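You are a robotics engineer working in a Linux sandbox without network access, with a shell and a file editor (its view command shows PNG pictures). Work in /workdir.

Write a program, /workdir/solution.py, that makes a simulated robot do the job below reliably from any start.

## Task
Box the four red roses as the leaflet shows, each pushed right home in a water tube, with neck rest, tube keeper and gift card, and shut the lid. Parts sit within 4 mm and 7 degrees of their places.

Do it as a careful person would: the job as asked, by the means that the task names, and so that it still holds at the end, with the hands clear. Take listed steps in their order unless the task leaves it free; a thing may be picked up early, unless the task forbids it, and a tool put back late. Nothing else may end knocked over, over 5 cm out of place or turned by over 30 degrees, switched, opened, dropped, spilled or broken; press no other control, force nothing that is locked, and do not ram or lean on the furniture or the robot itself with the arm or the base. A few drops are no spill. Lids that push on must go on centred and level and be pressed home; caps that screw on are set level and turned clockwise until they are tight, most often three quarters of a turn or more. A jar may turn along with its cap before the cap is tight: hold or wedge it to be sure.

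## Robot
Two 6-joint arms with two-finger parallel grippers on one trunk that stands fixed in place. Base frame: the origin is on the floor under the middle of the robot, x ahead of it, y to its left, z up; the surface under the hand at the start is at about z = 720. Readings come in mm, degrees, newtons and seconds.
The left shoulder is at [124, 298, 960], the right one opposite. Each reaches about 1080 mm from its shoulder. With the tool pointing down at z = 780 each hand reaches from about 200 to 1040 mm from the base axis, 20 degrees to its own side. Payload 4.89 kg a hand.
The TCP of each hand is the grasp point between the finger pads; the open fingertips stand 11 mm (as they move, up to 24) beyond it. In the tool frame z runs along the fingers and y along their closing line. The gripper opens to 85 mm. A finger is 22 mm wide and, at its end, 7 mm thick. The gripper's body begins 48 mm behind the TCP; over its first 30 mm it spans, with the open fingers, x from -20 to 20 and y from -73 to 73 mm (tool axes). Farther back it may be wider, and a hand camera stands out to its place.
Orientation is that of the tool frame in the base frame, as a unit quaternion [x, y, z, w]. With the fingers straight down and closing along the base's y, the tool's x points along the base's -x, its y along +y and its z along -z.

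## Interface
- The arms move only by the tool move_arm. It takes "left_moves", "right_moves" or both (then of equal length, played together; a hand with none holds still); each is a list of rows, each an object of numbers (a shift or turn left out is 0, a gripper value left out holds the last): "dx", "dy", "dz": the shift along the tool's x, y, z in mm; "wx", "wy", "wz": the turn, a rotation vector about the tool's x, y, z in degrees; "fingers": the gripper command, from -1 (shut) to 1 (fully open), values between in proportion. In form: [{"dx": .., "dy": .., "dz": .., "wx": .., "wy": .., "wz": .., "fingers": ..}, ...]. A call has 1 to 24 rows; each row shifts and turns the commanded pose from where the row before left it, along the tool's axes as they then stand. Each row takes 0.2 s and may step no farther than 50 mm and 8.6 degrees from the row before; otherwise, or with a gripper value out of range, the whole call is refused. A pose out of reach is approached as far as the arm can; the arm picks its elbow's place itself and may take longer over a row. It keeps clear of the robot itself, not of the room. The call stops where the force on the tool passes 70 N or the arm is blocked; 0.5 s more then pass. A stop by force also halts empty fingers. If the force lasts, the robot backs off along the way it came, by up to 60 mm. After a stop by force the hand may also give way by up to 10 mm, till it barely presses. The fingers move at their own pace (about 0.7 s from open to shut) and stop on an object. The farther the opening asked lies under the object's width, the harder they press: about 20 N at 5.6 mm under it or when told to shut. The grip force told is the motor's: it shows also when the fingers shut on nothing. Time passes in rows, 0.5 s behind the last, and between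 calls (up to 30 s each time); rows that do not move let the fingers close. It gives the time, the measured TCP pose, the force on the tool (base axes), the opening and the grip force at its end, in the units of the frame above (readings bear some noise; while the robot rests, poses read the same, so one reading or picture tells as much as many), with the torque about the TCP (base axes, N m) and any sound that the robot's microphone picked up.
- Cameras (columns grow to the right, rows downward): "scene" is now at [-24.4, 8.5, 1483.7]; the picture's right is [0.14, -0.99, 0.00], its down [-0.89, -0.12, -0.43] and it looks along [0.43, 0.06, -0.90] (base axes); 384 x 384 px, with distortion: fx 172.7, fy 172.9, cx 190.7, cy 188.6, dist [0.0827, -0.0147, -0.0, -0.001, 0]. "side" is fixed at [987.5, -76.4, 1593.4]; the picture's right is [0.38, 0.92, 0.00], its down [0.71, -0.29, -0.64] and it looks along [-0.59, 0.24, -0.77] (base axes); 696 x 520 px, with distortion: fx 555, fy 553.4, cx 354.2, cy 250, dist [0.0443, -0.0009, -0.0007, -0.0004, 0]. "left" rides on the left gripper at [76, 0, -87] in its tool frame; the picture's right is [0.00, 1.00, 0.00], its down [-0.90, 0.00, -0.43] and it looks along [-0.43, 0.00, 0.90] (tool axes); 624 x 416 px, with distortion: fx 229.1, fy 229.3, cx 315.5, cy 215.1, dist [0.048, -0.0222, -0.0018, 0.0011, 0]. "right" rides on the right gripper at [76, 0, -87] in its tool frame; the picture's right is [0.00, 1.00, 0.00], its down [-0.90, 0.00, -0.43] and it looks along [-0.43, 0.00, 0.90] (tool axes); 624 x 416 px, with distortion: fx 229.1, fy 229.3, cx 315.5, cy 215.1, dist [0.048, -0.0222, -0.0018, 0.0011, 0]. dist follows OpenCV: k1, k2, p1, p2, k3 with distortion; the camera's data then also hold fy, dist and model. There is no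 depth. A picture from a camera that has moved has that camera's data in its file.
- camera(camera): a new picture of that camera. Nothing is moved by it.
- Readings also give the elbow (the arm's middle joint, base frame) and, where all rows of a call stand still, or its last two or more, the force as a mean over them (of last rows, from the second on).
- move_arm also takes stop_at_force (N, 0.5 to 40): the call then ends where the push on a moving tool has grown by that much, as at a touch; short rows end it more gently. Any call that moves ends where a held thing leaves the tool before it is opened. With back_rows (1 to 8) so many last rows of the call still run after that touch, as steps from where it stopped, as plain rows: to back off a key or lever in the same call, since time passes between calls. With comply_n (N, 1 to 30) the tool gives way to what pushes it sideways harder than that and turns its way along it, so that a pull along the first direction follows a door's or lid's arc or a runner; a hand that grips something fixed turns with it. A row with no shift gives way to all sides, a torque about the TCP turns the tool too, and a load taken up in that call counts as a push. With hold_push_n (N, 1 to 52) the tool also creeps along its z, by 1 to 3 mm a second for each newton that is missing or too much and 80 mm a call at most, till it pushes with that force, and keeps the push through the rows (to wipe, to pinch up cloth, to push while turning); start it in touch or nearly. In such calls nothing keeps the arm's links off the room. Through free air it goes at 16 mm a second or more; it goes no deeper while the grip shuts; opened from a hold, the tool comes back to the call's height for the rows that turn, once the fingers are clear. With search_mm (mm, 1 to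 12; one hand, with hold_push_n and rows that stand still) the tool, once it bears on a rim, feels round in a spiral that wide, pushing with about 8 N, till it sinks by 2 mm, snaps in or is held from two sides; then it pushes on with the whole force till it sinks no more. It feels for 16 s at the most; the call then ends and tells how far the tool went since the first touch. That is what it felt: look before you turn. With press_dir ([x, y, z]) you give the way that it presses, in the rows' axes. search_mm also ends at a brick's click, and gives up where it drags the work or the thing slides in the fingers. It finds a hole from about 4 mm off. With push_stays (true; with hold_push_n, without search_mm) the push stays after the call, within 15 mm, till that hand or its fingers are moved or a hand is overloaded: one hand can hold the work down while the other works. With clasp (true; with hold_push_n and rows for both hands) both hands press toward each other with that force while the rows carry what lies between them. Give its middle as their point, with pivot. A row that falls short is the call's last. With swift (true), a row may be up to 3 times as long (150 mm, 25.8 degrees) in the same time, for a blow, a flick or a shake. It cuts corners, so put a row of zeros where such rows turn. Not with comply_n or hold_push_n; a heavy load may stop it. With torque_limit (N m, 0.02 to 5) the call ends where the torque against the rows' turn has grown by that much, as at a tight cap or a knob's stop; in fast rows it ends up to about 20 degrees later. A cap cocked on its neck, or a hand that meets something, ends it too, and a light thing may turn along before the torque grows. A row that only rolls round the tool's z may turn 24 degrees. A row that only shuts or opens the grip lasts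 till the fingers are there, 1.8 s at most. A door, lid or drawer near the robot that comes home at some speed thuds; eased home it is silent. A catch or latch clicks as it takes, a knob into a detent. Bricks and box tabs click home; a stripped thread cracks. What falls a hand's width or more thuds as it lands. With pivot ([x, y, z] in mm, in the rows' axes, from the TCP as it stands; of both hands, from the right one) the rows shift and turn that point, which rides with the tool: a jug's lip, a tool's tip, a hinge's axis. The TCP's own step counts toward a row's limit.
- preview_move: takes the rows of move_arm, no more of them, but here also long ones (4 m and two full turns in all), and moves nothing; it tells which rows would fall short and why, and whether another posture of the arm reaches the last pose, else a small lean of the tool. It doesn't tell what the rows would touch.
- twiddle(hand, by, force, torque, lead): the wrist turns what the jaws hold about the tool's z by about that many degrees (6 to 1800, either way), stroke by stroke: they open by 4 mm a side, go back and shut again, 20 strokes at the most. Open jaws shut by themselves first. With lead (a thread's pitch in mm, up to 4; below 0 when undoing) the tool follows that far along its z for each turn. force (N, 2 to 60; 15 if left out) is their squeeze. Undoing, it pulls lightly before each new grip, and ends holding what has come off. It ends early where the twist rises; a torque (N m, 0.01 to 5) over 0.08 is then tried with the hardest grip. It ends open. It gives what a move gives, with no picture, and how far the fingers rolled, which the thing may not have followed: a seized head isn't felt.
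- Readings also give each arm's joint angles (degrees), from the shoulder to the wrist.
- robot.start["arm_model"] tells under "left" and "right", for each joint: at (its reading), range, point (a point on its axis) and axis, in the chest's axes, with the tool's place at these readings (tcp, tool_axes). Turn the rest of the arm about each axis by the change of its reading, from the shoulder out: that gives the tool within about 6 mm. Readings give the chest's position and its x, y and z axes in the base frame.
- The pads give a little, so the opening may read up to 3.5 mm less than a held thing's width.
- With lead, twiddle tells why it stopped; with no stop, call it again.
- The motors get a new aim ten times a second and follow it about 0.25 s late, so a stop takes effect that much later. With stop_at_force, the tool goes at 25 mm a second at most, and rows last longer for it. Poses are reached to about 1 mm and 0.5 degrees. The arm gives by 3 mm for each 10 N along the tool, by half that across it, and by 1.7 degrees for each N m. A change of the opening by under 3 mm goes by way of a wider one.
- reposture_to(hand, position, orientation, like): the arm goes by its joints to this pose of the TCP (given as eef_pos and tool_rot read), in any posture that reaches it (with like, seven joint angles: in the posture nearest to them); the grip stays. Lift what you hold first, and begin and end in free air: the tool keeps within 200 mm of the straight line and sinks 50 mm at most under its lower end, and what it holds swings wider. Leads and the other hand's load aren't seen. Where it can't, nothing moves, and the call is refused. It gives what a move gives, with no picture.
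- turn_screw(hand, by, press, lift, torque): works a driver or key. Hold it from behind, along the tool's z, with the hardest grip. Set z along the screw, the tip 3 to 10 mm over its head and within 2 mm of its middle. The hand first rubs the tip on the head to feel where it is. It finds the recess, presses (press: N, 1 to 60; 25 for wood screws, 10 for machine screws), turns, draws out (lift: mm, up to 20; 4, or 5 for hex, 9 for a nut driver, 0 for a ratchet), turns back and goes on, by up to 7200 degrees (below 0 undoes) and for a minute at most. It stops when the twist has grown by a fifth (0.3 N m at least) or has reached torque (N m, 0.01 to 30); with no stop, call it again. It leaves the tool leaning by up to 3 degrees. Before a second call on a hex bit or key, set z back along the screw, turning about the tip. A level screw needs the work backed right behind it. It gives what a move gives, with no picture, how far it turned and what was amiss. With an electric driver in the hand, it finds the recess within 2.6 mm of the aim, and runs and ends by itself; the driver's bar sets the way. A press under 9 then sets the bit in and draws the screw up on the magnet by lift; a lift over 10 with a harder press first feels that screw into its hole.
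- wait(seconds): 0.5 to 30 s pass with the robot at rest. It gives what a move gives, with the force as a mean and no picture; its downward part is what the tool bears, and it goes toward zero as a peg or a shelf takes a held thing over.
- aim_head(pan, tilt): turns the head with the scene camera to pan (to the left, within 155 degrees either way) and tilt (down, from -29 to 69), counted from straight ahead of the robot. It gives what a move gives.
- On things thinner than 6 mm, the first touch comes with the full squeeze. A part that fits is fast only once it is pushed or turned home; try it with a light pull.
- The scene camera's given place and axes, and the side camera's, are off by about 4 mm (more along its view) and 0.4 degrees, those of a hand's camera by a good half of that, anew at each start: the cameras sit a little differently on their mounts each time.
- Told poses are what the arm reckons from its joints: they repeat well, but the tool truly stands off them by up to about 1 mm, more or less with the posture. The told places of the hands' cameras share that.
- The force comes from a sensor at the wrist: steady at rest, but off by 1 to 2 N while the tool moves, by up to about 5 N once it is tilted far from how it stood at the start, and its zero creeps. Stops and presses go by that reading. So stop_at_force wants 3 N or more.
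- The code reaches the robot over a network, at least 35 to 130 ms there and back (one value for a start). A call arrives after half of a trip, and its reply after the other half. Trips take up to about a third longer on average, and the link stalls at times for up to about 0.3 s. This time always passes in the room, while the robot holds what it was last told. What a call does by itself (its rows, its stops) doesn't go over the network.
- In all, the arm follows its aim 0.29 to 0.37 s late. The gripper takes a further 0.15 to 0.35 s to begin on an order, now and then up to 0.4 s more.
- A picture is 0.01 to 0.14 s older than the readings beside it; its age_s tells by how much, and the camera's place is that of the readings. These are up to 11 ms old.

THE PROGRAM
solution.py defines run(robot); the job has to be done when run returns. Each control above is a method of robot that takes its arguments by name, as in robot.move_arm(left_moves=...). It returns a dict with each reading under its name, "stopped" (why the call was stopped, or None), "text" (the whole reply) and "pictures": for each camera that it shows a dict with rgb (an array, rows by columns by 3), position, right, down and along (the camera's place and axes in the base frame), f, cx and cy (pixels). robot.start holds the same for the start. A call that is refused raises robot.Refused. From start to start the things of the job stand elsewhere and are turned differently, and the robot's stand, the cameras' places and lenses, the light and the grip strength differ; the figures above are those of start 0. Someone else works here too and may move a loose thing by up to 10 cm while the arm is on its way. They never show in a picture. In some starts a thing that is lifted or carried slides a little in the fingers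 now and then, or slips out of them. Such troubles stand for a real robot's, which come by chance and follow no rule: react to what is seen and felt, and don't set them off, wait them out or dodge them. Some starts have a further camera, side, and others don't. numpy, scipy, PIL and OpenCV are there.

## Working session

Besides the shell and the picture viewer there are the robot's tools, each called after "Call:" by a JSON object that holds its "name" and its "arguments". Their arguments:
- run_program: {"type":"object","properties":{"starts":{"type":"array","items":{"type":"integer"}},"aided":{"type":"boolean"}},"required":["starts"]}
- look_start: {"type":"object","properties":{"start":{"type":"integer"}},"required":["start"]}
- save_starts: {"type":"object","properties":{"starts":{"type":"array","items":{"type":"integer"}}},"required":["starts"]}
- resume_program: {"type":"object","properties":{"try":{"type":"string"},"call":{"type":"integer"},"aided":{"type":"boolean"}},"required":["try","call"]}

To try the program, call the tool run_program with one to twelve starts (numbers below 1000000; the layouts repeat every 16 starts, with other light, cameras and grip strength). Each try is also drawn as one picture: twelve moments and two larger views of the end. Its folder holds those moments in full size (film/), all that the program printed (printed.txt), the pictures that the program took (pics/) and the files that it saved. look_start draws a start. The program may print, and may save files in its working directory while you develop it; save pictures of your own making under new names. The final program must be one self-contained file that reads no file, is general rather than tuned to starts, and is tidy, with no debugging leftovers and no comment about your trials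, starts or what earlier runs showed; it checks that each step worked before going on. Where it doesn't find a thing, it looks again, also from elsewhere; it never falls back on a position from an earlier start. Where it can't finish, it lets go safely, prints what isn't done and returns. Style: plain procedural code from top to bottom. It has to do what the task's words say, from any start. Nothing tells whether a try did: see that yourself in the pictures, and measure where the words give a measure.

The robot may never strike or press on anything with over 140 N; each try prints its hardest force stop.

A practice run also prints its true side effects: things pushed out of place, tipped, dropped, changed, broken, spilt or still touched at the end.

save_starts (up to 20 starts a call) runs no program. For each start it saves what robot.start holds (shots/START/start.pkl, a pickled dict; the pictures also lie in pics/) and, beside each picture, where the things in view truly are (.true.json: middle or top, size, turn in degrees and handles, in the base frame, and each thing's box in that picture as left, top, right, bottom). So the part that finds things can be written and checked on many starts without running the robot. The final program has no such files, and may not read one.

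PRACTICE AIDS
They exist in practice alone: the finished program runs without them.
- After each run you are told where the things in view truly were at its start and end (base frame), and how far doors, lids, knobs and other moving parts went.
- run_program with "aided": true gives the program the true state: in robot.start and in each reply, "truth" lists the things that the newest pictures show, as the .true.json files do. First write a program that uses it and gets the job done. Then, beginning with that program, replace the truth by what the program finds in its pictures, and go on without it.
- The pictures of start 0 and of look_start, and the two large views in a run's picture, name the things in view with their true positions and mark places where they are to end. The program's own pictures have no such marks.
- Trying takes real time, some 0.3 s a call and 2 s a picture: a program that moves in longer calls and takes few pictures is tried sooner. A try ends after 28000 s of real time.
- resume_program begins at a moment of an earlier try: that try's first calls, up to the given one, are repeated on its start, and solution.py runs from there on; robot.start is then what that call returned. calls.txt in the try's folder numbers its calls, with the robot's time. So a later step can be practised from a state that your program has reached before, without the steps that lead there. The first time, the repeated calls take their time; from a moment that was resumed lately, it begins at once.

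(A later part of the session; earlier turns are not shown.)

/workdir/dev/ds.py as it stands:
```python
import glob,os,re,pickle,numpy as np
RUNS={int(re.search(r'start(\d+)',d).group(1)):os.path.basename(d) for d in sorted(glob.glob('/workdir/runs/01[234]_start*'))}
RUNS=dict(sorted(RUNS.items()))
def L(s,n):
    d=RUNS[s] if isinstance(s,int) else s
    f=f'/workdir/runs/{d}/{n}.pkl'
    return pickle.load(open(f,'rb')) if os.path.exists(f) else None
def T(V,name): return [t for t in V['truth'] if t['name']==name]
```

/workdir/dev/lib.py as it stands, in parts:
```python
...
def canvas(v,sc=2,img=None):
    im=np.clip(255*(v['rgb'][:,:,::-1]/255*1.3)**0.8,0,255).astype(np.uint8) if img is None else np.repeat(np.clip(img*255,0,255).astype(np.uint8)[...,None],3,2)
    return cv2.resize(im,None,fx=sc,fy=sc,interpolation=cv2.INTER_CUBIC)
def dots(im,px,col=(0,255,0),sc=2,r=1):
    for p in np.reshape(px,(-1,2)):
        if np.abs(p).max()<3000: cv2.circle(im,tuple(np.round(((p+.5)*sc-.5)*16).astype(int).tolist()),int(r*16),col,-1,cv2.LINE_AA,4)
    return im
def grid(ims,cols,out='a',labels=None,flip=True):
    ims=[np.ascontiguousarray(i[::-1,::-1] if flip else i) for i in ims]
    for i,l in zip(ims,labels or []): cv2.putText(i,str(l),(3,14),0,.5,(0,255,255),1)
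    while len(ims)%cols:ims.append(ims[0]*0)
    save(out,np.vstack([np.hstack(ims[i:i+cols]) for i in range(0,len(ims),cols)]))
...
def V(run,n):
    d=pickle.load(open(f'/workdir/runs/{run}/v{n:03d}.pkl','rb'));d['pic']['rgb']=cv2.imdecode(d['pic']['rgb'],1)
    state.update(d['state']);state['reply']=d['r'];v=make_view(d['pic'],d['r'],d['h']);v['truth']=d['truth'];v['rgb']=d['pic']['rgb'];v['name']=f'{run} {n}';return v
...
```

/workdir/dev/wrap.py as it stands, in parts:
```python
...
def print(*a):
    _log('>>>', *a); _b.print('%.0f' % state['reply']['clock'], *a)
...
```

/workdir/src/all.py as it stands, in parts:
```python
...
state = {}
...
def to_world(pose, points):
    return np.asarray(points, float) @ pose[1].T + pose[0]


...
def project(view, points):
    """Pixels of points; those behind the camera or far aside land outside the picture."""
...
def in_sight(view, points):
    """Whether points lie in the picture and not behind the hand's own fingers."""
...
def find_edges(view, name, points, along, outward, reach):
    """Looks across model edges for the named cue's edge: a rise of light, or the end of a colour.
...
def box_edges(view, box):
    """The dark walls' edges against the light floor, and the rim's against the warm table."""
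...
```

Call:
{"name": "run_program", "arguments": {"starts": [44,45,46,47,48,49,50,51,52,53,54,55]}}

```text
start 44: the program ran to its end; ended at 633 s after 417 calls; force stops 0; side effects: none; picture: runs/031_start44/film.png
truly, at the start (base frame, mm): long rose box middle [405.0, 67.0, 752.0], turned -94.0 degrees; neck rest middle [208.0, 168.0, 745.0], turned -94.0 degrees; tube keeper middle [243.0, 165.0, 753.0], turned -94.0 degrees; gift card middle [243.0, -12.0, 753.0], turned -122.0 degrees; water tube middle [299.0, 307.0, 766.0], turned -89.0 degrees; water tube middle [345.0, 308.0, 766.0], turned -89.0 degrees; water tube middle [391.0, 309.0, 766.0], turned -89.0 degrees; water tube middle [437.0, 309.0, 766.0], turned -89.0 degrees; long red rose middle [382.0, -164.0, 733.0], turned 0.0 degrees; short red rose middle [347.0, -207.0, 734.0], turned 0.0 degrees; long red rose middle [382.0, -250.0, 733.0], turned 0.0 degrees; short red rose middle [347.0, -293.0, 734.0], turned 0.0 degrees; rose box lid middle [522.0, 59.0, 863.0], turned to 112.0 degrees (shut 0.0, open 112.0); rose box leaflet middle [705.0, 74.0, 853.0], turned -95.0 degrees; satin reel middle [880.0, 305.0, 733.0], turned 180.0 degrees; tube rack middle [368.0, 308.0, 738.0], turned -89.0 degrees
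truly, at the end (base frame, mm): long rose box middle [404.0, 68.0, 752.0], turned -94.0 degrees; neck rest middle [403.0, 55.0, 743.0], turned 176.0 degrees; tube keeper middle [413.0, 212.0, 751.0], turned 176.0 degrees; gift card middle [328.0, 115.0, 751.0], turned -94.0 degrees; water tube middle [463.0, 202.0, 750.0], turned 176.0 degrees; water tube middle [430.0, 204.0, 752.0], turned 177.0 degrees; water tube middle [395.0, 206.0, 750.0], turned 176.0 degrees; water tube middle [363.0, 210.0, 752.0], turned 177.0 degrees; long red rose middle [353.0, 69.0, 750.0], turned 173.0 degrees; short red rose middle [388.0, 101.0, 750.0], turned 33.0 degrees; long red rose middle [421.0, 64.0, 750.0], turned 12.0 degrees; short red rose middle [456.0, 97.0, 750.0], turned -4.0 degrees; rose box lid middle [403.0, 68.0, 786.0], turned to -0.0 degrees (shut 0.0, open 112.0); card holder middle [245.0, -14.0, 728.0], turned -122.0 degrees; slotted block middle [228.0, 166.0, 729.0], turned -93.0 degrees; tube rack middle [369.0, 308.0, 738.0], turned -89.0 degrees
truly, parts that move: rose box lid turns from 0 (shut) to 112 (open) degrees: 112 at the start, -0 to 112 on the way, -0 at the end
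633 The roses are boxed and the lid is shut.

start 45: the program ran to its end; ended at 314 s after 229 calls; force stops 0; side effects: rb rose is still touched; picture: runs/031_start45/film.png
truly, at the start (base frame, mm): long rose box middle [421.0, -31.0, 752.0], turned -87.0 degrees; neck rest middle [251.0, 66.0, 745.0], turned -93.0 degrees; tube keeper middle [287.0, 64.0, 753.0], turned -93.0 degrees; gift card middle [246.0, -168.0, 753.0], turned -112.0 degrees; water tube middle [372.0, 229.0, 766.0], turned -95.0 degrees; water tube middle [418.0, 225.0, 766.0], turned -95.0 degrees; water tube middle [464.0, 221.0, 766.0], turned -95.0 degrees; water tube middle [510.0, 217.0, 766.0], turned -95.0 degrees; long red rose middle [332.0, -264.0, 733.0], turned 0.0 degrees; short red rose middle [297.0, -307.0, 734.0], turned 0.0 degrees; long red rose middle [332.0, -350.0, 733.0], turned 0.0 degrees; short red rose middle [297.0, -393.0, 734.0], turned 0.0 degrees; rose box lid middle [538.0, -24.0, 863.0], turned to 112.0 degrees (shut 0.0, open 112.0); rose box leaflet middle [652.0, -132.0, 853.0], turned -86.0 degrees; tube rack middle [441.0, 223.0, 738.0], turned -95.0 degrees; satin reel middle [818.0, 115.0, 733.0], turned -180.0 degrees
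truly, at the end (base frame, mm): long rose box middle [421.0, -31.0, 752.0], turned -87.0 degrees; neck rest middle [422.0, -43.0, 743.0], turned -177.0 degrees; tube keeper middle [287.0, 64.0, 753.0], turned -93.0 degrees; gift card middle [339.0, 8.0, 751.0], turned -85.0 degrees; water tube middle [464.0, 112.0, 750.0], turned -176.0 degrees; water tube middle [419.0, 225.0, 766.0], turned -95.0 degrees; water tube middle [465.0, 221.0, 766.0], turned -95.0 degrees; water tube middle [511.0, 217.0, 766.0], turned -95.0 degrees; long red rose middle [332.0, -264.0, 733.0], turned 0.0 degrees; short red rose middle [471.0, 6.0, 750.0], turned 4.0 degrees; long red rose middle [332.0, -350.0, 733.0], turned 0.0 degrees; short red rose middle [266.0, -376.0, 772.0], turned 171.0 degrees; card holder middle [249.0, -169.0, 728.0], turned -112.0 degrees
truly, parts that move: rose box lid turns from 0 (shut) to 112 (open) degrees: 112 at the start, 112 to 112 on the way, 112 at the end
167 rose 1: it slipped out of the fingers.
269 rose 2: it has moved.
294 rose 2: the arm could not get there.
294 The right hand could not be cleared: the arm could not get there.
296 rose 2: the arm could not get there.
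297 The right hand could not be cleared: the arm could not get there.
299 rose 2: the arm could not get there.
300 The right hand could not be cleared: the arm could not get there.
302 rose 2: the arm could not get there.
303 The right hand could not be cleared: the arm could not get there.
305 rose 2: the arm could not get there.
306 The right hand could not be cleared: the arm could not get there.
307 rose 2: the arm could not get there.
308 The right hand could not be cleared: the arm could not get there.
310 rose 2: the arm could not get there.
311 The right hand could not be cleared: the arm could not get there.
313 The right hand could not be cleared: the arm could not get there.
314 Not done: rose 2, rose 3, rose 4, tube keeper, lid

start 46: the program ran to its end; ended at 652 s after 447 calls; force stops 0; side effects: none; picture: runs/031_start46/film.png
truly, at the start (base frame, mm): long rose box middle [477.0, -23.0, 752.0], turned -91.0 degrees; neck rest middle [266.0, 17.0, 745.0], turned -94.0 degrees; tube keeper middle [302.0, 15.0, 753.0], turned -94.0 degrees; gift card middle [335.0, -131.0, 753.0], turned -83.0 degrees; water tube middle [330.0, 232.0, 758.0], turned 166.0 degrees; water tube middle [441.0, 220.0, 766.0], turned -92.0 degrees; water tube middle [487.0, 218.0, 766.0], turned -92.0 degrees; water tube middle [533.0, 217.0, 766.0], turned -92.0 degrees; long red rose middle [432.0, -264.0, 733.0], turned 0.0 degrees; short red rose middle [397.0, -307.0, 734.0], turned 0.0 degrees; long red rose middle [432.0, -350.0, 733.0], turned 0.0 degrees; short red rose middle [397.0, -393.0, 734.0], turned 0.0 degrees; rose box lid middle [595.0, -25.0, 863.0], turned to 112.0 degrees (shut 0.0, open 112.0); tube rack middle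 [464.0, 219.0, 738.0], turned -92.0 degrees; satin reel middle [930.0, 205.0, 733.0], turned -180.0 degrees; rose box leaflet middle [748.0, -93.0, 853.0], turned -95.0 degrees
truly, at the end (base frame, mm): long rose box middle [476.0, -23.0, 752.0], turned -91.0 degrees; neck rest middle [475.0, -35.0, 743.0], turned 179.0 degrees; tube keeper middle [477.0, 123.0, 751.0], turned 179.0 degrees; gift card middle [397.0, 20.0, 751.0], turned -91.0 degrees; water tube middle [528.0, 115.0, 750.0], turned -1.0 degrees; water tube middle [495.0, 117.0, 752.0], turned -180.0 degrees; water tube middle [461.0, 117.0, 750.0], turned 179.0 degrees; water tube middle [427.0, 117.0, 752.0], turned 179.0 degrees; long red rose middle [424.0, -23.0, 750.0], turned 175.0 degrees; short red rose middle [460.0, 12.0, 750.0], turned 159.0 degrees; long red rose middle [493.0, -24.0, 750.0], turned 55.0 degrees; short red rose middle [527.0, 10.0, 750.0], turned -1.0 degrees; rose box lid middle [475.0, -23.0, 786.0], turned to -0.0 degrees (shut 0.0, open 112.0); slotted block middle [284.0, 16.0, 729.0], turned -94.0 degrees; card holder middle [337.0, -130.0, 728.0], turned -83.0 degrees; tube rack middle [463.0, 217.0, 738.0], turned -92.0 degrees
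truly, parts that move: rose box lid turns from 0 (shut) to 112 (open) degrees: 112 at the start, -0 to 112 on the way, -0 at the end
339 rose 3: it has slid in the fingers.
478 rose 4: it slipped out of the fingers.
652 The roses are boxed and the lid is shut.

start 47: the program ran to its end; ended at 731 s after 488 calls; force stops 0; side effects: none; picture: runs/031_start47/film.png
truly, at the start (base frame, mm): long rose box middle [514.0, 27.0, 752.0], turned -91.0 degrees; neck rest middle [337.0, 168.0, 745.0], turned -68.0 degrees; tube keeper middle [371.0, 182.0, 753.0], turned -68.0 degrees; gift card middle [312.0, -94.0, 753.0], turned -97.0 degrees; water tube middle [467.0, 280.0, 766.0], turned -91.0 degrees; water tube middle [513.0, 279.0, 766.0], turned -91.0 degrees; water tube middle [559.0, 279.0, 766.0], turned -91.0 degrees; water tube middle [605.0, 278.0, 766.0], turned -91.0 degrees; long red rose middle [482.0, -214.0, 733.0], turned 0.0 degrees; short red rose middle [447.0, -257.0, 734.0], turned 0.0 degrees; long red rose middle [482.0, -300.0, 733.0], turned 0.0 degrees; short red rose middle [447.0, -343.0, 734.0], turned 0.0 degrees; tube rack middle [536.0, 279.0, 738.0], turned -91.0 degrees; rose box lid middle [632.0, 25.0, 863.0], turned to 112.0 degrees (shut 0.0, open 112.0); slotted block middle [354.0, 175.0, 729.0], turned -68.0 degrees; rose box leaflet middle [783.0, -60.0, 853.0], turned -90.0 degrees
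truly, at the end (base frame, mm): long rose box middle [514.0, 27.0, 752.0], turned -91.0 degrees; neck rest middle [514.0, 15.0, 743.0], turned 179.0 degrees; tube keeper middle [518.0, 172.0, 751.0], turned 179.0 degrees; gift card middle [438.0, 72.0, 751.0], turned -91.0 degrees; water tube middle [569.0, 164.0, 750.0], turned 179.0 degrees; water tube middle [534.0, 165.0, 752.0], turned 179.0 degrees; water tube middle [501.0, 167.0, 750.0], turned 179.0 degrees; water tube middle [466.0, 167.0, 752.0], turned 179.0 degrees; long red rose middle [463.0, 27.0, 750.0], turned 175.0 degrees; short red rose middle [498.0, 61.0, 750.0], turned 165.0 degrees; long red rose middle [531.0, 25.0, 750.0], turned 18.0 degrees; short red rose middle [567.0, 59.0, 750.0], turned -1.0 degrees; rose box lid middle [513.0, 27.0, 786.0], turned to -0.0 degrees (shut 0.0, open 112.0); slotted block middle [354.0, 175.0, 729.0], turned -68.0 degrees; card holder middle [315.0, -94.0, 728.0], turned -97.0 degrees; tube rack middle [536.0, 279.0, 738.0], turned -91.0 degrees
truly, parts that move: rose box lid turns from 0 (shut) to 112 (open) degrees: 112 at the start, -0 to 112 on the way, -0 at the end
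283 rose 2: it has slid in the fingers.
526 rose 4: it has slid in the fingers.
731 The roses are boxed and the lid is shut.

start 48: the program ran to its end; ended at 633 s after 440 calls; force stops 0; side effects: none; picture: runs/031_start48/film.png
truly, at the start (base frame, mm): long rose box middle [368.0, 111.0, 752.0], turned -91.0 degrees; neck rest middle [187.0, 182.0, 745.0], turned -99.0 degrees; tube keeper middle [222.0, 177.0, 753.0], turned -99.0 degrees; gift card middle [182.0, 23.0, 753.0], turned -81.0 degrees; water tube middle [264.0, 358.0, 766.0], turned -83.0 degrees; water tube middle [310.0, 363.0, 766.0], turned -83.0 degrees; water tube middle [356.0, 368.0, 766.0], turned -83.0 degrees; water tube middle [401.0, 373.0, 766.0], turned -83.0 degrees; long red rose middle [332.0, -114.0, 733.0], turned 0.0 degrees; short red rose middle [297.0, -157.0, 734.0], turned 0.0 degrees; long red rose middle [332.0, -200.0, 733.0], turned 0.0 degrees; short red rose middle [297.0, -243.0, 734.0], turned 0.0 degrees; satin reel middle [830.0, 355.0, 733.0], turned -180.0 degrees; rose box leaflet middle [638.0, 80.0, 853.0], turned -95.0 degrees; satin reel middle [818.0, 265.0, 733.0], turned -180.0 degrees; tube rack middle [333.0, 366.0, 738.0], turned -83.0 degrees
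truly, at the end (base frame, mm): long rose box middle [367.0, 111.0, 752.0], turned -91.0 degrees; neck rest middle [368.0, 99.0, 743.0], turned 179.0 degrees; tube keeper middle [371.0, 256.0, 751.0], turned 179.0 degrees; gift card middle [289.0, 155.0, 751.0], turned -91.0 degrees; water tube middle [422.0, 248.0, 750.0], turned 179.0 degrees; water tube middle [387.0, 249.0, 752.0], turned 179.0 degrees; water tube middle [353.0, 250.0, 750.0], turned 179.0 degrees; water tube middle [320.0, 249.0, 752.0], turned 179.0 degrees; long red rose middle [317.0, 109.0, 750.0], turned 174.0 degrees; short red rose middle [352.0, 144.0, 750.0], turned 1.0 degrees; long red rose middle [384.0, 109.0, 750.0], turned 28.0 degrees; short red rose middle [420.0, 143.0, 750.0], turned -1.0 degrees; rose box lid middle [366.0, 111.0, 786.0], turned to -0.0 degrees (shut 0.0, open 112.0); slotted block middle [229.0, 178.0, 729.0], turned -98.0 degrees; card holder middle [206.0, 24.0, 728.0], turned -81.0 degrees; tube rack middle [333.0, 365.0, 738.0], turned -83.0 degrees
truly, parts that move: rose box lid turns from 0 (shut) to 112 (open) degrees: 112 at the start, -0 to 112 on the way, -0 at the end
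633 The roses are boxed and the lid is shut.

start 49: the program ran to its end; ended at 892 s after 639 calls; force stops 0; side effects: none; picture: runs/031_start49/film.png
truly, at the start (base frame, mm): long rose box middle [374.0, -19.0, 752.0], turned -91.0 degrees; neck rest middle [205.0, 29.0, 745.0], turned -78.0 degrees; tube keeper middle [240.0, 37.0, 753.0], turned -78.0 degrees; gift card middle [225.0, -107.0, 753.0], turned -112.0 degrees; water tube middle [257.0, 213.0, 766.0], turned -85.0 degrees; water tube middle [303.0, 217.0, 766.0], turned -85.0 degrees; water tube middle [349.0, 221.0, 766.0], turned -85.0 degrees; water tube middle [395.0, 225.0, 766.0], turned -85.0 degrees; long red rose middle [332.0, -264.0, 733.0], turned 0.0 degrees; short red rose middle [297.0, -307.0, 734.0], turned 0.0 degrees; long red rose middle [332.0, -350.0, 733.0], turned 0.0 degrees; short red rose middle [297.0, -393.0, 734.0], turned 0.0 degrees; rose box lid middle [491.0, -21.0, 863.0], turned to 112.0 degrees (shut 0.0, open 112.0); rose box leaflet middle [627.0, -139.0, 853.0], turned -88.0 degrees; tube rack middle [326.0, 219.0, 738.0], turned -85.0 degrees; satin reel middle [818.0, 115.0, 733.0], turned -180.0 degrees
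truly, at the end (base frame, mm): long rose box middle [373.0, -19.0, 752.0], turned -91.0 degrees; neck rest middle [374.0, -31.0, 743.0], turned 179.0 degrees; tube keeper middle [376.0, 126.0, 751.0], turned 179.0 degrees; gift card middle [295.0, 25.0, 751.0], turned -91.0 degrees; water tube middle [427.0, 118.0, 750.0], turned 180.0 degrees; water tube middle [393.0, 119.0, 752.0], turned 180.0 degrees; water tube middle [358.0, 119.0, 750.0], turned 180.0 degrees; water tube middle [325.0, 119.0, 752.0], turned 180.0 degrees; long red rose middle [324.0, -21.0, 750.0], turned 175.0 degrees; short red rose middle [357.0, 13.0, 750.0], turned 0.0 degrees; long red rose middle [392.0, -22.0, 750.0], turned 18.0 degrees; short red rose middle [426.0, 12.0, 750.0], turned 0.0 degrees; rose box lid middle [372.0, -19.0, 786.0], turned to -0.0 degrees (shut 0.0, open 112.0); slotted block middle [219.0, 50.0, 729.0], turned -80.0 degrees; card holder middle [228.0, -108.0, 728.0], turned -111.0 degrees; tube rack middle [326.0, 219.0, 738.0], turned -85.0 degrees
truly, parts that move: rose box lid turns from 0 (shut) to 112 (open) degrees: 112 at the start, -0 to 112 on the way, -0 at the end
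228 neck rest: it does not go down its slot.
485 rose 2: it has slid in the fingers.
530 rose 2: it has slid in the fingers.
892 The roses are boxed and the lid is shut.

start 50: the program ran to its end; ended at 814 s after 561 calls; force stops 0; side effects: none; picture: runs/031_start50/film.png
truly, at the start (base frame, mm): long rose box middle [528.0, 11.0, 752.0], turned -88.0 degrees; neck rest middle [324.0, 166.0, 745.0], turned -101.0 degrees; tube keeper middle [359.0, 159.0, 753.0], turned -101.0 degrees; gift card middle [318.0, -49.0, 753.0], turned -96.0 degrees; water tube middle [443.0, 270.0, 766.0], turned -98.0 degrees; water tube middle [488.0, 264.0, 766.0], turned -98.0 degrees; water tube middle [534.0, 257.0, 766.0], turned -98.0 degrees; water tube middle [580.0, 251.0, 766.0], turned -98.0 degrees; long red rose middle [482.0, -214.0, 733.0], turned 0.0 degrees; short red rose middle [447.0, -257.0, 734.0], turned 0.0 degrees; long red rose middle [482.0, -300.0, 733.0], turned 0.0 degrees; short red rose middle [446.0, -343.0, 734.0], turned 0.0 degrees; rose box leaflet middle [793.0, -121.0, 853.0], turned -92.0 degrees; rose box lid middle [646.0, 15.0, 863.0], turned to 112.0 degrees (shut 0.0, open 112.0); tube rack middle [511.0, 260.0, 738.0], turned -98.0 degrees; satin reel middle [980.0, 255.0, 733.0], turned 180.0 degrees
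truly, at the end (base frame, mm): long rose box middle [527.0, 11.0, 752.0], turned -88.0 degrees; neck rest middle [528.0, 0.0, 743.0], turned -178.0 degrees; tube keeper middle [523.0, 157.0, 751.0], turned -178.0 degrees; gift card middle [448.0, 52.0, 751.0], turned -89.0 degrees; water tube middle [574.0, 151.0, 750.0], turned -178.0 degrees; water tube middle [541.0, 151.0, 752.0], turned -178.0 degrees; water tube middle [506.0, 150.0, 750.0], turned -178.0 degrees; water tube middle [473.0, 148.0, 752.0], turned -178.0 degrees; long red rose middle [476.0, 7.0, 750.0], turned 178.0 degrees; short red rose middle [510.0, 45.0, 750.0], turned 4.0 degrees; long red rose middle [545.0, 11.0, 750.0], turned 52.0 degrees; short red rose middle [577.0, 46.0, 750.0], turned 2.0 degrees; rose box lid middle [526.0, 11.0, 786.0], turned to -0.0 degrees (shut 0.0, open 112.0); card holder middle [321.0, -50.0, 728.0], turned -96.0 degrees; slotted block middle [341.0, 163.0, 729.0], turned -101.0 degrees; tube rack middle [511.0, 261.0, 738.0], turned -98.0 degrees
truly, parts that move: rose box lid turns from 0 (shut) to 112 (open) degrees: 112 at the start, -0 to 112 on the way, -0 at the end
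175 rose 1: it has slid in the fingers.
390 rose 3: it has slid in the fingers.
454 rose 3: it has slid in the fingers.
612 rose 4: it has slid in the fingers.
814 The roses are boxed and the lid is shut.

start 51: the program ran to its end; ended at 660 s after 468 calls; force stops 0; side effects: none; picture: runs/031_start51/film.png
truly, at the start (base frame, mm): long rose box middle [394.0, 71.0, 752.0], turned -89.0 degrees; neck rest middle [220.0, 155.0, 745.0], turned -81.0 degrees; tube keeper middle [256.0, 161.0, 753.0], turned -81.0 degrees; gift card middle [258.0, -34.0, 753.0], turned -102.0 degrees; water tube middle [349.0, 307.0, 766.0], turned -85.0 degrees; water tube middle [395.0, 312.0, 766.0], turned -85.0 degrees; water tube middle [441.0, 316.0, 766.0], turned -85.0 degrees; water tube middle [486.0, 320.0, 766.0], turned -85.0 degrees; long red rose middle [382.0, -164.0, 733.0], turned 0.0 degrees; short red rose middle [347.0, -207.0, 734.0], turned 0.0 degrees; long red rose middle [382.0, -250.0, 733.0], turned 0.0 degrees; short red rose middle [347.0, -293.0, 734.0], turned 0.0 degrees; rose box lid middle [512.0, 72.0, 863.0], turned to 112.0 degrees (shut 0.0, open 112.0); rose box leaflet middle [715.0, 11.0, 853.0], turned -89.0 degrees; tube rack middle [418.0, 314.0, 738.0], turned -85.0 degrees; satin reel middle [880.0, 305.0, 733.0], turned 180.0 degrees
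truly, at the end (base frame, mm): long rose box middle [393.0, 70.0, 752.0], turned -89.0 degrees; neck rest middle [393.0, 59.0, 743.0], turned -179.0 degrees; tube keeper middle [390.0, 215.0, 751.0], turned -179.0 degrees; gift card middle [315.0, 111.0, 751.0], turned -89.0 degrees; water tube middle [443.0, 211.0, 750.0], turned -179.0 degrees; water tube middle [409.0, 209.0, 752.0], turned -179.0 degrees; water tube middle [375.0, 209.0, 750.0], turned -180.0 degrees; water tube middle [341.0, 209.0, 752.0], turned -179.0 degrees; long red rose middle [341.0, 69.0, 750.0], turned 177.0 degrees; short red rose middle [375.0, 103.0, 750.0], turned 67.0 degrees; long red rose middle [409.0, 68.0, 750.0], turned 21.0 degrees; short red rose middle [444.0, 105.0, 750.0], turned 1.0 degrees; rose box lid middle [392.0, 70.0, 786.0], turned to -0.0 degrees (shut 0.0, open 112.0); slotted block middle [238.0, 158.0, 729.0], turned -81.0 degrees; card holder middle [262.0, -35.0, 728.0], turned -102.0 degrees; tube rack middle [418.0, 314.0, 738.0], turned -85.0 degrees
truly, parts that move: rose box lid turns from 0 (shut) to 112 (open) degrees: 112 at the start, -0 to 112 on the way, -0 at the end
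458 rose 4: the tube is out of reach.
660 The roses are boxed and the lid is shut.

start 52: the program ran to its end; ended at 705 s after 468 calls; force stops 0; side effects: none; picture: runs/031_start52/film.png
truly, at the start (base frame, mm): long rose box middle [516.0, -84.0, 752.0], turned -93.0 degrees; neck rest middle [337.0, 3.0, 745.0], turned -94.0 degrees; tube keeper middle [373.0, 0.0, 753.0], turned -94.0 degrees; gift card middle [326.0, -205.0, 753.0], turned -85.0 degrees; water tube middle [287.0, 156.0, 766.0], turned -85.0 degrees; water tube middle [333.0, 160.0, 766.0], turned -85.0 degrees; water tube middle [379.0, 165.0, 766.0], turned -85.0 degrees; water tube middle [425.0, 169.0, 766.0], turned -85.0 degrees; long red rose middle [432.0, -314.0, 733.0], turned 0.0 degrees; short red rose middle [397.0, -357.0, 734.0], turned 0.0 degrees; long red rose middle [432.0, -400.0, 733.0], turned 0.0 degrees; short red rose middle [397.0, -443.0, 734.0], turned 0.0 degrees; rose box lid middle [634.0, -90.0, 863.0], turned to 112.0 degrees (shut 0.0, open 112.0); tube rack middle [356.0, 163.0, 738.0], turned -85.0 degrees; slotted block middle [355.0, 1.0, 729.0], turned -94.0 degrees; card holder middle [330.0, -204.0, 728.0], turned -85.0 degrees
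truly, at the end (base frame, mm): long rose box middle [516.0, -84.0, 752.0], turned -93.0 degrees; neck rest middle [516.0, -96.0, 743.0], turned 177.0 degrees; tube keeper middle [523.0, 61.0, 751.0], turned 177.0 degrees; gift card middle [439.0, -37.0, 751.0], turned -93.0 degrees; water tube middle [574.0, 50.0, 750.0], turned 178.0 degrees; water tube middle [540.0, 53.0, 752.0], turned 178.0 degrees; water tube middle [505.0, 53.0, 750.0], turned 178.0 degrees; water tube middle [472.0, 56.0, 752.0], turned 178.0 degrees; long red rose middle [466.0, -85.0, 750.0], turned 174.0 degrees; short red rose middle [501.0, -53.0, 750.0], turned -1.0 degrees; long red rose middle [534.0, -87.0, 750.0], turned 22.0 degrees; short red rose middle [570.0, -55.0, 750.0], turned -2.0 degrees; rose box lid middle [515.0, -84.0, 786.0], turned to -0.0 degrees (shut 0.0, open 112.0); slotted block middle [355.0, 1.0, 729.0], turned -94.0 degrees; card holder middle [329.0, -204.0, 728.0], turned -85.0 degrees; tube rack middle [356.0, 162.0, 738.0], turned -85.0 degrees
truly, parts that move: rose box lid turns from 0 (shut) to 112 (open) degrees: 112 at the start, -0 to 112 on the way, -0 at the end
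490 rose 4: it has slid in the fingers.
705 The roses are boxed and the lid is shut.

start 53: the program ran to its end; ended at 830 s after 561 calls; force stops 0; side effects: none; picture: runs/031_start53/film.png
truly, at the start (base frame, mm): long rose box middle [401.0, 111.0, 752.0], turned -90.0 degrees; neck rest middle [235.0, 224.0, 745.0], turned -87.0 degrees; tube keeper middle [271.0, 225.0, 753.0], turned -87.0 degrees; gift card middle [241.0, -31.0, 753.0], turned -97.0 degrees; water tube middle [328.0, 352.0, 766.0], turned -88.0 degrees; water tube middle [374.0, 354.0, 766.0], turned -88.0 degrees; water tube middle [420.0, 355.0, 766.0], turned -88.0 degrees; water tube middle [466.0, 357.0, 766.0], turned -88.0 degrees; long red rose middle [382.0, -114.0, 733.0], turned 0.0 degrees; short red rose middle [347.0, -157.0, 734.0], turned 0.0 degrees; long red rose middle [382.0, -200.0, 733.0], turned 0.0 degrees; short red rose middle [347.0, -243.0, 734.0], turned 0.0 degrees; rose box lid middle [518.0, 112.0, 863.0], turned to 112.0 degrees (shut 0.0, open 112.0); rose box leaflet middle [616.0, 180.0, 853.0], turned -91.0 degrees; tube rack middle [397.0, 355.0, 738.0], turned -88.0 degrees; slotted block middle [253.0, 224.0, 729.0], turned -87.0 degrees
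truly, at the end (base frame, mm): long rose box middle [400.0, 112.0, 752.0], turned -90.0 degrees; neck rest middle [400.0, 100.0, 743.0], turned -180.0 degrees; tube keeper middle [399.0, 257.0, 751.0], turned -179.0 degrees; gift card middle [321.0, 154.0, 751.0], turned -90.0 degrees; water tube middle [450.0, 249.0, 750.0], turned -179.0 degrees; water tube middle [417.0, 251.0, 752.0], turned -180.0 degrees; water tube middle [382.0, 250.0, 750.0], turned -179.0 degrees; water tube middle [349.0, 250.0, 752.0], turned -179.0 degrees; long red rose middle [350.0, 109.0, 750.0], turned 177.0 degrees; short red rose middle [383.0, 144.0, 750.0], turned 1.0 degrees; long red rose middle [417.0, 110.0, 750.0], turned 25.0 degrees; short red rose middle [451.0, 144.0, 750.0], turned 1.0 degrees; rose box lid middle [399.0, 112.0, 786.0], turned to -0.0 degrees (shut 0.0, open 112.0); slotted block middle [253.0, 224.0, 729.0], turned -87.0 degrees; card holder middle [243.0, -32.0, 728.0], turned -97.0 degrees; tube rack middle [397.0, 356.0, 738.0], turned -88.0 degrees
truly, parts that move: rose box lid turns from 0 (shut) to 112 (open) degrees: 112 at the start, -0 to 112 on the way, -0 at the end
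191 rose 1: it has slid in the fingers.
254 rose 1: it has slid in the fingers.
484 rose 3: it slipped out of the fingers.
630 rose 4: it has slid in the fingers.
830 The roses are boxed and the lid is shut.

start 54: the program ran to its end; ended at 1300 s after 976 calls; force stops 0; side effects: none; picture: runs/031_start54/film.png
truly, at the start (base frame, mm): long rose box middle [413.0, 109.0, 752.0], turned -91.0 degrees; neck rest middle [183.0, 238.0, 745.0], turned -91.0 degrees; tube keeper middle [219.0, 237.0, 753.0], turned -91.0 degrees; gift card middle [266.0, 88.0, 753.0], turned -98.0 degrees; water tube middle [291.0, 348.0, 766.0], turned -87.0 degrees; water tube middle [337.0, 350.0, 766.0], turned -87.0 degrees; water tube middle [383.0, 353.0, 766.0], turned -87.0 degrees; water tube middle [429.0, 356.0, 766.0], turned -87.0 degrees; long red rose middle [332.0, -114.0, 733.0], turned 0.0 degrees; short red rose middle [297.0, -157.0, 734.0], turned 0.0 degrees; long red rose middle [332.0, -200.0, 733.0], turned 0.0 degrees; short red rose middle [297.0, -243.0, 734.0], turned 0.0 degrees; rose box leaflet middle [659.0, -21.0, 853.0], turned -87.0 degrees; rose box lid middle [530.0, 107.0, 863.0], turned to 112.0 degrees (shut 0.0, open 112.0); tube rack middle [360.0, 352.0, 738.0], turned -87.0 degrees
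truly, at the end (base frame, mm): long rose box middle [409.0, 109.0, 752.0], turned -90.0 degrees; neck rest middle [410.0, 96.0, 743.0], turned 180.0 degrees; tube keeper middle [246.0, 237.0, 753.0], turned -91.0 degrees; gift card middle [330.0, 151.0, 751.0], turned -90.0 degrees; water tube middle [461.0, 246.0, 750.0], turned -180.0 degrees; water tube middle [200.0, -202.0, 729.0], turned -92.0 degrees; water tube middle [382.0, 353.0, 766.0], turned -87.0 degrees; water tube middle [428.0, 356.0, 766.0], turned -87.0 degrees; long red rose middle [332.0, -114.0, 733.0], turned 0.0 degrees; short red rose middle [297.0, -157.0, 734.0], turned 0.0 degrees; long red rose middle [341.0, -202.0, 736.0], turned 0.0 degrees; short red rose middle [462.0, 140.0, 750.0], turned 1.0 degrees; card holder middle [276.0, 87.0, 728.0], turned -98.0 degrees; rose box lid middle [526.0, 108.0, 863.0], turned to 112.0 degrees (shut 0.0, open 112.0); rose box leaflet middle [659.0, -21.0, 853.0], turned -87.0 degrees
truly, parts that move: rose box lid turns from 0 (shut) to 112 (open) degrees: 112 at the start, 112 to 112 on the way, 112 at the end
54 gift card: it slipped out of the fingers.
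125 gift card: it has moved.
182 gift card: it has moved.
411 rose 1: it has slid in the fingers.
628 rose 2: it does not settle in its lane.
726 rose 2: it does not settle in its lane.
814 rose 2: it does not settle in its lane.
907 rose 2: it does not settle in its lane.
998 rose 2: it does not settle in its lane.
1092 rose 2: it does not settle in its lane.
1179 rose 2: it does not settle in its lane.
1276 rose 2: it does not settle in its lane.
1300 Not done: rose 2, rose 3, rose 4, tube keeper, lid

start 55: the program ran to its end; ended at 770 s after 536 calls; force stops 0; side effects: none; picture: runs/031_start55/film.png
truly, at the start (base frame, mm): long rose box middle [461.0, 58.0, 752.0], turned -90.0 degrees; neck rest middle [273.0, 115.0, 745.0], turned -95.0 degrees; tube keeper middle [308.0, 112.0, 753.0], turned -95.0 degrees; gift card middle [303.0, -31.0, 753.0], turned -105.0 degrees; water tube middle [361.0, 304.0, 766.0], turned -85.0 degrees; water tube middle [407.0, 307.0, 766.0], turned -85.0 degrees; water tube middle [453.0, 311.0, 766.0], turned -85.0 degrees; water tube middle [499.0, 314.0, 766.0], turned -85.0 degrees; long red rose middle [382.0, -164.0, 733.0], turned 0.0 degrees; short red rose middle [347.0, -207.0, 734.0], turned 0.0 degrees; long red rose middle [382.0, -250.0, 733.0], turned 0.0 degrees; short red rose middle [347.0, -293.0, 734.0], turned 0.0 degrees; rose box lid middle [578.0, 59.0, 863.0], turned to 112.0 degrees (shut 0.0, open 112.0); rose box leaflet middle [706.0, 70.0, 853.0], turned -86.0 degrees; tube rack middle [430.0, 309.0, 738.0], turned -85.0 degrees; satin reel middle [868.0, 215.0, 733.0], turned 180.0 degrees
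truly, at the end (base frame, mm): long rose box middle [460.0, 58.0, 752.0], turned -90.0 degrees; neck rest middle [460.0, 46.0, 743.0], turned 180.0 degrees; tube keeper middle [460.0, 204.0, 751.0], turned -180.0 degrees; gift card middle [381.0, 101.0, 751.0], turned -90.0 degrees; water tube middle [512.0, 196.0, 750.0], turned 180.0 degrees; water tube middle [477.0, 198.0, 752.0], turned -180.0 degrees; water tube middle [442.0, 196.0, 750.0], turned -180.0 degrees; water tube middle [409.0, 197.0, 752.0], turned -180.0 degrees; long red rose middle [408.0, 56.0, 750.0], turned 176.0 degrees; short red rose middle [442.0, 91.0, 750.0], turned 0.0 degrees; long red rose middle [477.0, 57.0, 750.0], turned 27.0 degrees; short red rose middle [512.0, 91.0, 750.0], turned 0.0 degrees; rose box lid middle [459.0, 58.0, 786.0], turned to -0.0 degrees (shut 0.0, open 112.0); slotted block middle [290.0, 114.0, 729.0], turned -95.0 degrees; card holder middle [306.0, -31.0, 728.0], turned -105.0 degrees; tube rack middle [429.0, 308.0, 738.0], turned -86.0 degrees
truly, parts that move: rose box lid turns from 0 (shut) to 112 (open) degrees: 112 at the start, -0 to 112 on the way, -0 at the end
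180 rose 1: it has slid in the fingers.
243 rose 1: it has slid in the fingers.
570 rose 4: it has slid in the fingers.
770 The roses are boxed and the lid is shut.
```

```bash
cd /workdir; sed -n '/===== rose 1/,$p' runs/031_start45/out.txt | grep -v "find_tubes\|find_roses" | cut -c1-230 | head -75
```

```text
 128.7 ===== rose 1
 136.8 LOOK 13 find_rose call 91
 143.3 LOOK 14 find_tube call 95
 150.9 LOOK 15 take_rose/measure_rose call 99
 153.2 LOOK 16 take_rose/measure_rose call 102
 153.2   fit take_rose/measure_rose/fit_rose q=0.99 d 0.0 0.3 -0.0 a 0.3 @ 167.9 -392.2 723.2
 153.2   fit take_rose/measure_rose/fit_rose q=0.90 d 0.0 0.1 -3.0 a 0.5 @ 168.2 -392.1 720.2
 153.2   fit take_rose/measure_rose/fit_rose q=0.97 d 0.0 -0.2 -0.0 a 0.1 @ 168.2 -392.3 723.0
 153.2    lying_cut_end -3.0
 158.9   touch take_rose left -1.1 0.8 -1.9 
 163.9 LOOK 17 take_rose call 110
 163.9    held_cut_end 0.0
 166.1    heard: thud take_rose/move/move/play
 167.4   MOVE FAILED take_rose 384.9 -50.6 968.5 at 309.5 -393.7 948.5 None []
 167.4 >>> rose 1: it slipped out of the fingers.
 175.0 LOOK 18 find_rose call 119
 181.4 LOOK 19 find_tube call 123
 188.8 LOOK 20 take_rose/measure_rose call 127
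 191.0 LOOK 21 take_rose/measure_rose call 130
 191.0   fit take_rose/measure_rose/fit_rose q=0.97 d 0.0 -0.5 0.0 a 0.3 @ 167.0 -306.5 723.1
 191.0   fit take_rose/measure_rose/fit_rose q=0.93 d 0.0 -0.0 -1.6 a 0.6 @ 167.1 -306.5 721.4
 191.0   fit take_rose/measure_rose/fit_rose q=0.92 d 0.0 -0.0 -0.0 a 0.0 @ 167.1 -306.5 723.0
 191.0    lying_cut_end -2.5
 196.6   touch take_rose left -2.0 -0.1 -1.8 
 201.8 LOOK 22 take_rose call 138
 201.8    held_cut_end 0.2
 210.7 LOOK 23 push_into_tube call 143
 210.7    held_cut_end 0.5
 210.7   fit push_into_tube q=0.90 d 2.7 -0.1 0.3 a 0.0 @ 372.2 229.7 741.2
 210.7   fit push_into_tube q=0.89 d 0.0 0.7 -0.8 a 0.0 @ 373.0 230.3 740.5
 219.2    heard: snap push_into_tube/move/move/play
 219.2   touch push_into_tube left 0.3 0.1 -6.8 
 233.0 LOOK 24 lay_rose/hover_over_box call 155
 233.0   fit lay_rose/hover_over_box/box_stays/fit_box q=0.94 d 0.7 -0.3 0.0 a 0.0 @ 420.9 -31.3 720.0
 233.0   fit lay_rose q=0.89 d 1.8 0.7 3.3 a 0.7 @ 462.7 134.3 803.2
 239.5   touch lay_rose left -0.6 -0.4 -4.9 
 245.3 LOOK 25 lay_rose call 164
 245.3   fit lay_rose/tube_offset q=0.76 d -2.8 0.1 0.0 a 0.4 @ 462.7 139.4 750.5
 245.3    tube_offset -2.8 0.3
 245.3 ===== rose 2
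 252.5 LOOK 26 find_rose call 169
 258.8 LOOK 27 find_tube call 173
 266.8 LOOK 28 take_rose/measure_rose call 177
 269.0 LOOK 29 take_rose/measure_rose call 180
 269.0   fit take_rose/measure_rose/fit_rose q=0.00 d 0.0 0.0 0.0 a 0.0 @ 64.2 -391.2 723.0
 269.0   fit take_rose/measure_rose/fit_rose q=0.00 d 0.0 0.0 0.0 a 0.0 @ 64.2 -391.2 723.0
 269.0   fit take_rose/measure_rose/fit_rose q=0.00 d 0.0 0.0 0.0 a 0.0 @ 64.2 -391.2 723.0
 269.0    lying_cut_end 30.0
 269.0 >>> rose 2: it has moved.
 278.3 LOOK 30 find_rose call 187
 284.6 LOOK 31 find_tube call 191
 292.2 LOOK 32 take_rose/measure_rose call 195
 293.5   MOVE FAILED take_rose/measure_rose 190.8 -378.6 798.7 at 192.2 -389.1 804.1 None ["right hand out of reach, approached as far as the arm can: row 2 (row 2: the arm would meet the robot's body; short by 12.0 mm and 0.0 deg
 293.5 >>> rose 2: the arm could not get there.
 294.4   MOVE FAILED let_go 192.2 -389.1 920.0 at 192.3 -389.2 804.2 None ["right hand out of reach, approached as far as the arm can: row 1 (row 1: the arm would meet the robot's body; short by 23.0 mm and 0.0 degrees)"]
 294.4 >>> The right hand could not be cleared: the arm could not get there.
 296.2   MOVE FAILED find_rose 192.3 -389.2 900.0 at 192.3 -389.2 804.2 None ["right hand out of reach, approached as far as the arm can: row 1 (row 1: the arm would meet the robot's body; short by 32.0 mm and 0.0 degrees)"]
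 296.2 >>> rose 2: the arm could not get there.
 297.2   MOVE FAILED let_go 192.3 -389.2 920.0 at 192.3 -389.2 804.2 None ["right hand out of reach, approached as far as the arm can: row 1 (row 1: the arm would meet the robot's body; short by 23.0 mm and 0.0 degrees)"]
 297.2 >>> The right hand could not be cleared: the arm could not get there.
 299.0   MOVE FAILED find_rose 192.3 -389.2 900.0 at 192.3 -389.2 804.2 None ["right hand out of reach, approached as far as the arm can: row 1 (row 1: the arm would meet the robot's body; short by 32.0 mm and 0.0 degrees)"]
 299.0 >>> rose 2: the arm could not get there.
 299.9   MOVE FAILED let_go 192.3 -389.2 920.0 at 192.3 -389.2 804.2 None ["right hand out of reach, approached as far as the arm can: row 1 (row 1: the arm would meet the robot's body; short by 23.0 mm and 0.0 degrees)"]
 299.9 >>> The right hand could not be cleared: the arm could not get there.
 301.8   MOVE FAILED find_rose 192.3 -389.2 900.0 at 192.3 -389.2 804.2 None ["right hand out of reach, approached as far as the arm can: row 1 (row 1: the arm would meet the robot's body; short by 32.0 mm and 0.0 degrees)"]
 301.8 >>> rose 2: the arm could not get there.
 302.8   MOVE FAILED let_go 192.3 -389.2 920.0 at 192.3 -389.2 804.2 None ["right hand out of reach, approached as far as the arm can: row 1 (row 1: the arm would meet the robot's body; short by 23.0 mm and 0.0 degrees)"]
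 302.8 >>> The right hand could not be cleared: the arm could not get there.
 304.6   MOVE FAILED find_rose 192.3 -389.2 900.0 at 192.3 -389.2 804.2 None ["right hand out of reach, approached as far as the arm can: row 1 (row 1: the arm would meet the robot's body; short by 32.0 mm and 0.0 degrees)"]
 304.6 >>> rose 2: the arm could not get there.
 305.5   MOVE FAILED let_go 192.3 -389.2 920.0 at 192.3 -389.2 804.2 None ["right hand out of reach, approached as far as the arm can: row 1 (row 1: the arm would meet the robot's body; short by 23.0 mm and 0.0 degrees)"]
 305.5 >>> The right hand could not be cleared: the arm could not get there.
 307.4   MOVE FAILED find_rose 192.3 -389.2 900.0 at 192.3 -389.2 804.2 None ["right hand out of reach, approached as far as the arm can: row 1 (row 1: the arm would meet the robot's body; short by 32.0 mm and 0.0 degrees)"]
 307.4 >>> rose 2: the arm could not get there.
 308.3   MOVE FAILED let_go 192.3 -389.2 920.0 at 192.3 -389.2 804.2 None ["right hand out of reach, approached as far as the arm can: row 1 (row 1: the arm would meet the robot's body; short by 23.0 mm and 0.0 degrees)"]
```

```bash
cd /workdir; sed -n '/===== rose 2/,$p' runs/031_start54/out.txt | grep -v "find_tubes\|find_roses\|measure_rose" | cut -c1-150 | head -42
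```

```text
 522.1 ===== rose 2
 529.6 LOOK 60 find_rose call 360
 535.9 LOOK 61 find_tube call 364
 545.8    lying_cut_end -2.8
 553.3   touch take_rose left -1.7 0.2 -3.2 
 557.9 LOOK 64 take_rose call 381
 557.9    held_cut_end 0.5
 561.6   unreachable push_into_tube 3 {'stopped': None, 'text': 'right hand would fall short: row 3 (row 3: the arm would meet the other arm; short by
 566.9 LOOK 65 push_into_tube call 386
 566.9    held_cut_end 0.5
 566.9   fit push_into_tube q=0.93 d 1.9 -0.1 -0.3 a 0.0 @ 337.2 349.2 740.4
 566.9   fit push_into_tube q=0.84 d -0.0 -0.0 0.0 a 0.0 @ 337.2 349.1 740.5
 579.1    heard: snap push_into_tube/move/move/play
 595.8 LOOK 66 lay_rose/hover_over_box call 405
 595.8   fit lay_rose/hover_over_box/box_stays/fit_box q=0.55 d 1.6 4.3 0.0 a 1.3 @ 417.5 106.7 720.0
 597.9 LOOK 67 lay_rose/hover_over_box call 408
 597.9   fit lay_rose/hover_over_box/box_stays/fit_box q=0.57 d -0.3 0.0 0.0 a 0.0 @ 417.6 107.0 720.0
 597.9   fit lay_rose q=0.97 d 1.8 0.3 2.9 a 2.0 @ 436.0 269.6 803.3
 601.4   touch lay_rose left -0.2 -0.3 -16.8 
 604.3 LOOK 68 lay_rose/hover_over_box call 414
 604.3   fit lay_rose/hover_over_box/box_stays/fit_box q=0.57 d -0.5 0.1 0.0 a 0.0 @ 417.6 107.2 720.0
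 604.3   fit lay_rose q=0.98 d 0.1 0.3 3.4 a 1.6 @ 436.6 271.2 804.1
 607.9   touch lay_rose left 0.5 -0.3 -16.0 
 613.0 LOOK 69 lay_rose/hover_over_box call 422
 613.0   fit lay_rose/hover_over_box/box_stays/fit_box q=0.54 d -0.5 0.2 0.0 a 0.0 @ 417.7 107.2 720.0
 613.0   fit lay_rose q=0.98 d 0.1 0.4 4.9 a 2.0 @ 436.5 271.0 804.4
 617.6   touch lay_rose left 0.5 0.3 -16.3 
 620.5 LOOK 70 lay_rose/hover_over_box call 429
 620.5   fit lay_rose/hover_over_box/box_stays/fit_box q=0.57 d -0.2 0.2 0.0 a 0.1 @ 417.7 106.9 720.0
 620.5   fit lay_rose q=0.98 d 0.1 0.5 4.9 a 2.7 @ 436.9 270.8 805.7
 628.3   touch lay_rose left 0.7 0.1 -16.3 
 628.3 >>> rose 2: it does not settle in its lane.
 644.5   touch let_go/put_back left 0.2 -0.3 -13.4 
 655.7 LOOK 71 find_rose call 452
 688.8 LOOK 74 lay_rose/hover_over_box call 476
 688.8   fit lay_rose/hover_over_box/box_stays/fit_box q=0.57 d -0.5 0.0 0.0 a 0.0 @ 417.5 107.2 720.0
 688.8   fit lay_rose q=0.98 d 0.7 0.4 2.9 a 1.3 @ 433.7 270.3 802.8
 694.5   touch lay_rose left 0.7 -0.5 -17.6 
 700.8 LOOK 75 lay_rose/hover_over_box call 487
 700.8   fit lay_rose/hover_over_box/box_stays/fit_box q=0.57 d -0.1 0.4 0.0 a 0.0 @ 417.9 106.8 720.0
 700.8   fit lay_rose q=0.97 d 0.0 0.7 3.3 a 1.7 @ 435.4 272.0 803.6
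 706.4   touch lay_rose left 0.1 -0.3 -18.0 
```

```bash
cd /workdir/dev; cat > t1.py <<'E'
from lib import *
ims=[canvas(V('031_start45',n),1) for n in (17,18,26,29)]
v=V('031_start54',66);im=canvas(v,1)
print(state['box'])
for e in box_edges(v,state['box']):
    W=to_world(state['box'],e[3]);s=in_sight(v,W);f,px,_=find_edges(v,e[1],W,e[4]@state['box'][1].T,e[5]@state['box'][1].T,5)
    dots(im,project(v,W[s]),(255,0,255),1,1);dots(im,px[f&s],(255,255,0),1,1)
ims.append(im);ims.append(canvas(V('031_start54',67),1))
grid(ims,2,labels=[17,18,26,29,66,67])
E
python t1.py; grep "fit_box" ../runs/031_start54/out.txt | cut -c1-130 | head -30
```

```text
(array([413.28, 108.38, 720.  ]), array([[-0.02,  1.  ,  0.  ],
       [-1.  , -0.02,  0.  ],
       [ 0.  ,  0.  ,  1.  ]]))
  11.5   fit find_box/fit_box q=0.88 d 1.8 -0.3 0.0 a 0.9 @ 411.7 102.2 720.0
  67.1   fit seat/near_place/inspect/box_stays/fit_box q=1.00 d 0.3 0.4 0.0 a 0.1 @ 413.6 108.1 720.0
  83.2   fit take_fallen/near_place/inspect/box_stays/fit_box q=1.00 d 0.1 0.3 0.0 a 0.0 @ 413.6 108.2 720.0
 137.0   fit seat/near_place/inspect/box_stays/fit_box q=1.00 d -0.3 0.5 0.0 a 0.0 @ 413.8 108.7 720.0
 141.1   fit take_fallen/near_place/inspect/box_stays/fit_box q=1.00 d -0.7 0.2 0.0 a 0.0 @ 413.5 109.0 720.0
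 194.4   fit seat/near_place/inspect/box_stays/fit_box q=1.00 d -0.4 -0.1 0.0 a 0.0 @ 413.2 108.7 720.0
 198.5   fit take_fallen/near_place/inspect/box_stays/fit_box q=1.00 d -0.5 0.1 0.0 a 0.1 @ 413.4 108.8 720.0
 258.5   fit pocket_card/hover_over_box/box_stays/fit_box q=1.00 d 0.0 -0.2 0.0 a 0.1 @ 413.1 108.4 720.0
 279.1   fit seat/near_place/inspect/box_stays/fit_box q=0.96 d -0.2 0.1 0.0 a 0.1 @ 413.4 108.6 720.0
 341.4   fit slot_plate/hover_over_box/box_stays/fit_box q=0.87 d 0.3 0.0 0.0 a 0.0 @ 413.3 108.1 720.0
 364.0   fit seat/near_place/inspect/box_stays/fit_box q=0.93 d 0.2 -0.2 0.0 a 0.1 @ 413.0 108.2 720.0
 501.5   fit lay_rose/hover_over_box/box_stays/fit_box q=0.92 d 0.7 -0.2 0.0 a 0.0 @ 413.1 107.7 720.0
 508.6   fit lay_rose/hover_over_box/box_stays/fit_box q=0.95 d 1.1 -0.1 0.0 a 0.2 @ 413.2 107.3 720.0
 595.8   fit lay_rose/hover_over_box/box_stays/fit_box q=0.55 d 1.6 4.3 0.0 a 1.3 @ 417.5 106.7 720.0
 597.9   fit lay_rose/hover_over_box/box_stays/fit_box q=0.57 d -0.3 0.0 0.0 a 0.0 @ 417.6 107.0 720.0
 604.3   fit lay_rose/hover_over_box/box_stays/fit_box q=0.57 d -0.5 0.1 0.0 a 0.0 @ 417.6 107.2 720.0
 613.0   fit lay_rose/hover_over_box/box_stays/fit_box q=0.54 d -0.5 0.2 0.0 a 0.0 @ 417.7 107.2 720.0
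 620.5   fit lay_rose/hover_over_box/box_stays/fit_box q=0.57 d -0.2 0.2 0.0 a 0.1 @ 417.7 106.9 720.0
 688.8   fit lay_rose/hover_over_box/box_stays/fit_box q=0.57 d -0.5 0.0 0.0 a 0.0 @ 417.5 107.2 720.0
 700.8   fit lay_rose/hover_over_box/box_stays/fit_box q=0.57 d -0.1 0.4 0.0 a 0.0 @ 417.9 106.8 720.0
 711.4   fit lay_rose/hover_over_box/box_stays/fit_box q=0.56 d -0.2 -0.1 0.0 a 0.1 @ 417.4 106.9 720.0
 718.9   fit lay_rose/hover_over_box/box_stays/fit_box q=0.58 d -0.1 0.0 0.0 a 0.0 @ 417.5 106.8 720.0
 782.8   fit lay_rose/hover_over_box/box_stays/fit_box q=0.57 d -0.1 0.2 0.0 a 0.0 @ 417.7 106.8 720.0
 793.4   fit lay_rose/hover_over_box/box_stays/fit_box q=0.57 d -0.4 -0.1 0.0 a 0.1 @ 417.4 107.1 720.0
 804.1   fit lay_rose/hover_over_box/box_stays/fit_box q=0.57 d -0.2 0.4 0.0 a 0.1 @ 418.0 106.9 720.0
 810.7   fit lay_rose/hover_over_box/box_stays/fit_box q=0.57 d -0.3 0.1 0.0 a 0.0 @ 417.6 106.9 720.0
 873.9   fit lay_rose/hover_over_box/box_stays/fit_box q=0.57 d -0.3 -0.0 0.0 a 0.0 @ 417.5 107.0 720.0
 885.5   fit lay_rose/hover_over_box/box_stays/fit_box q=0.58 d -0.3 -0.0 0.0 a 0.0 @ 417.5 107.0 720.0
 896.2   fit lay_rose/hover_over_box/box_stays/fit_box q=0.56 d -0.5 0.1 0.0 a 0.0 @ 417.6 107.2 720.0
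 903.8   fit lay_rose/hover_over_box/box_stays/fit_box q=0.57 d -0.2 0.4 0.0 a 0.1 @ 417.9 106.9 720.0
```

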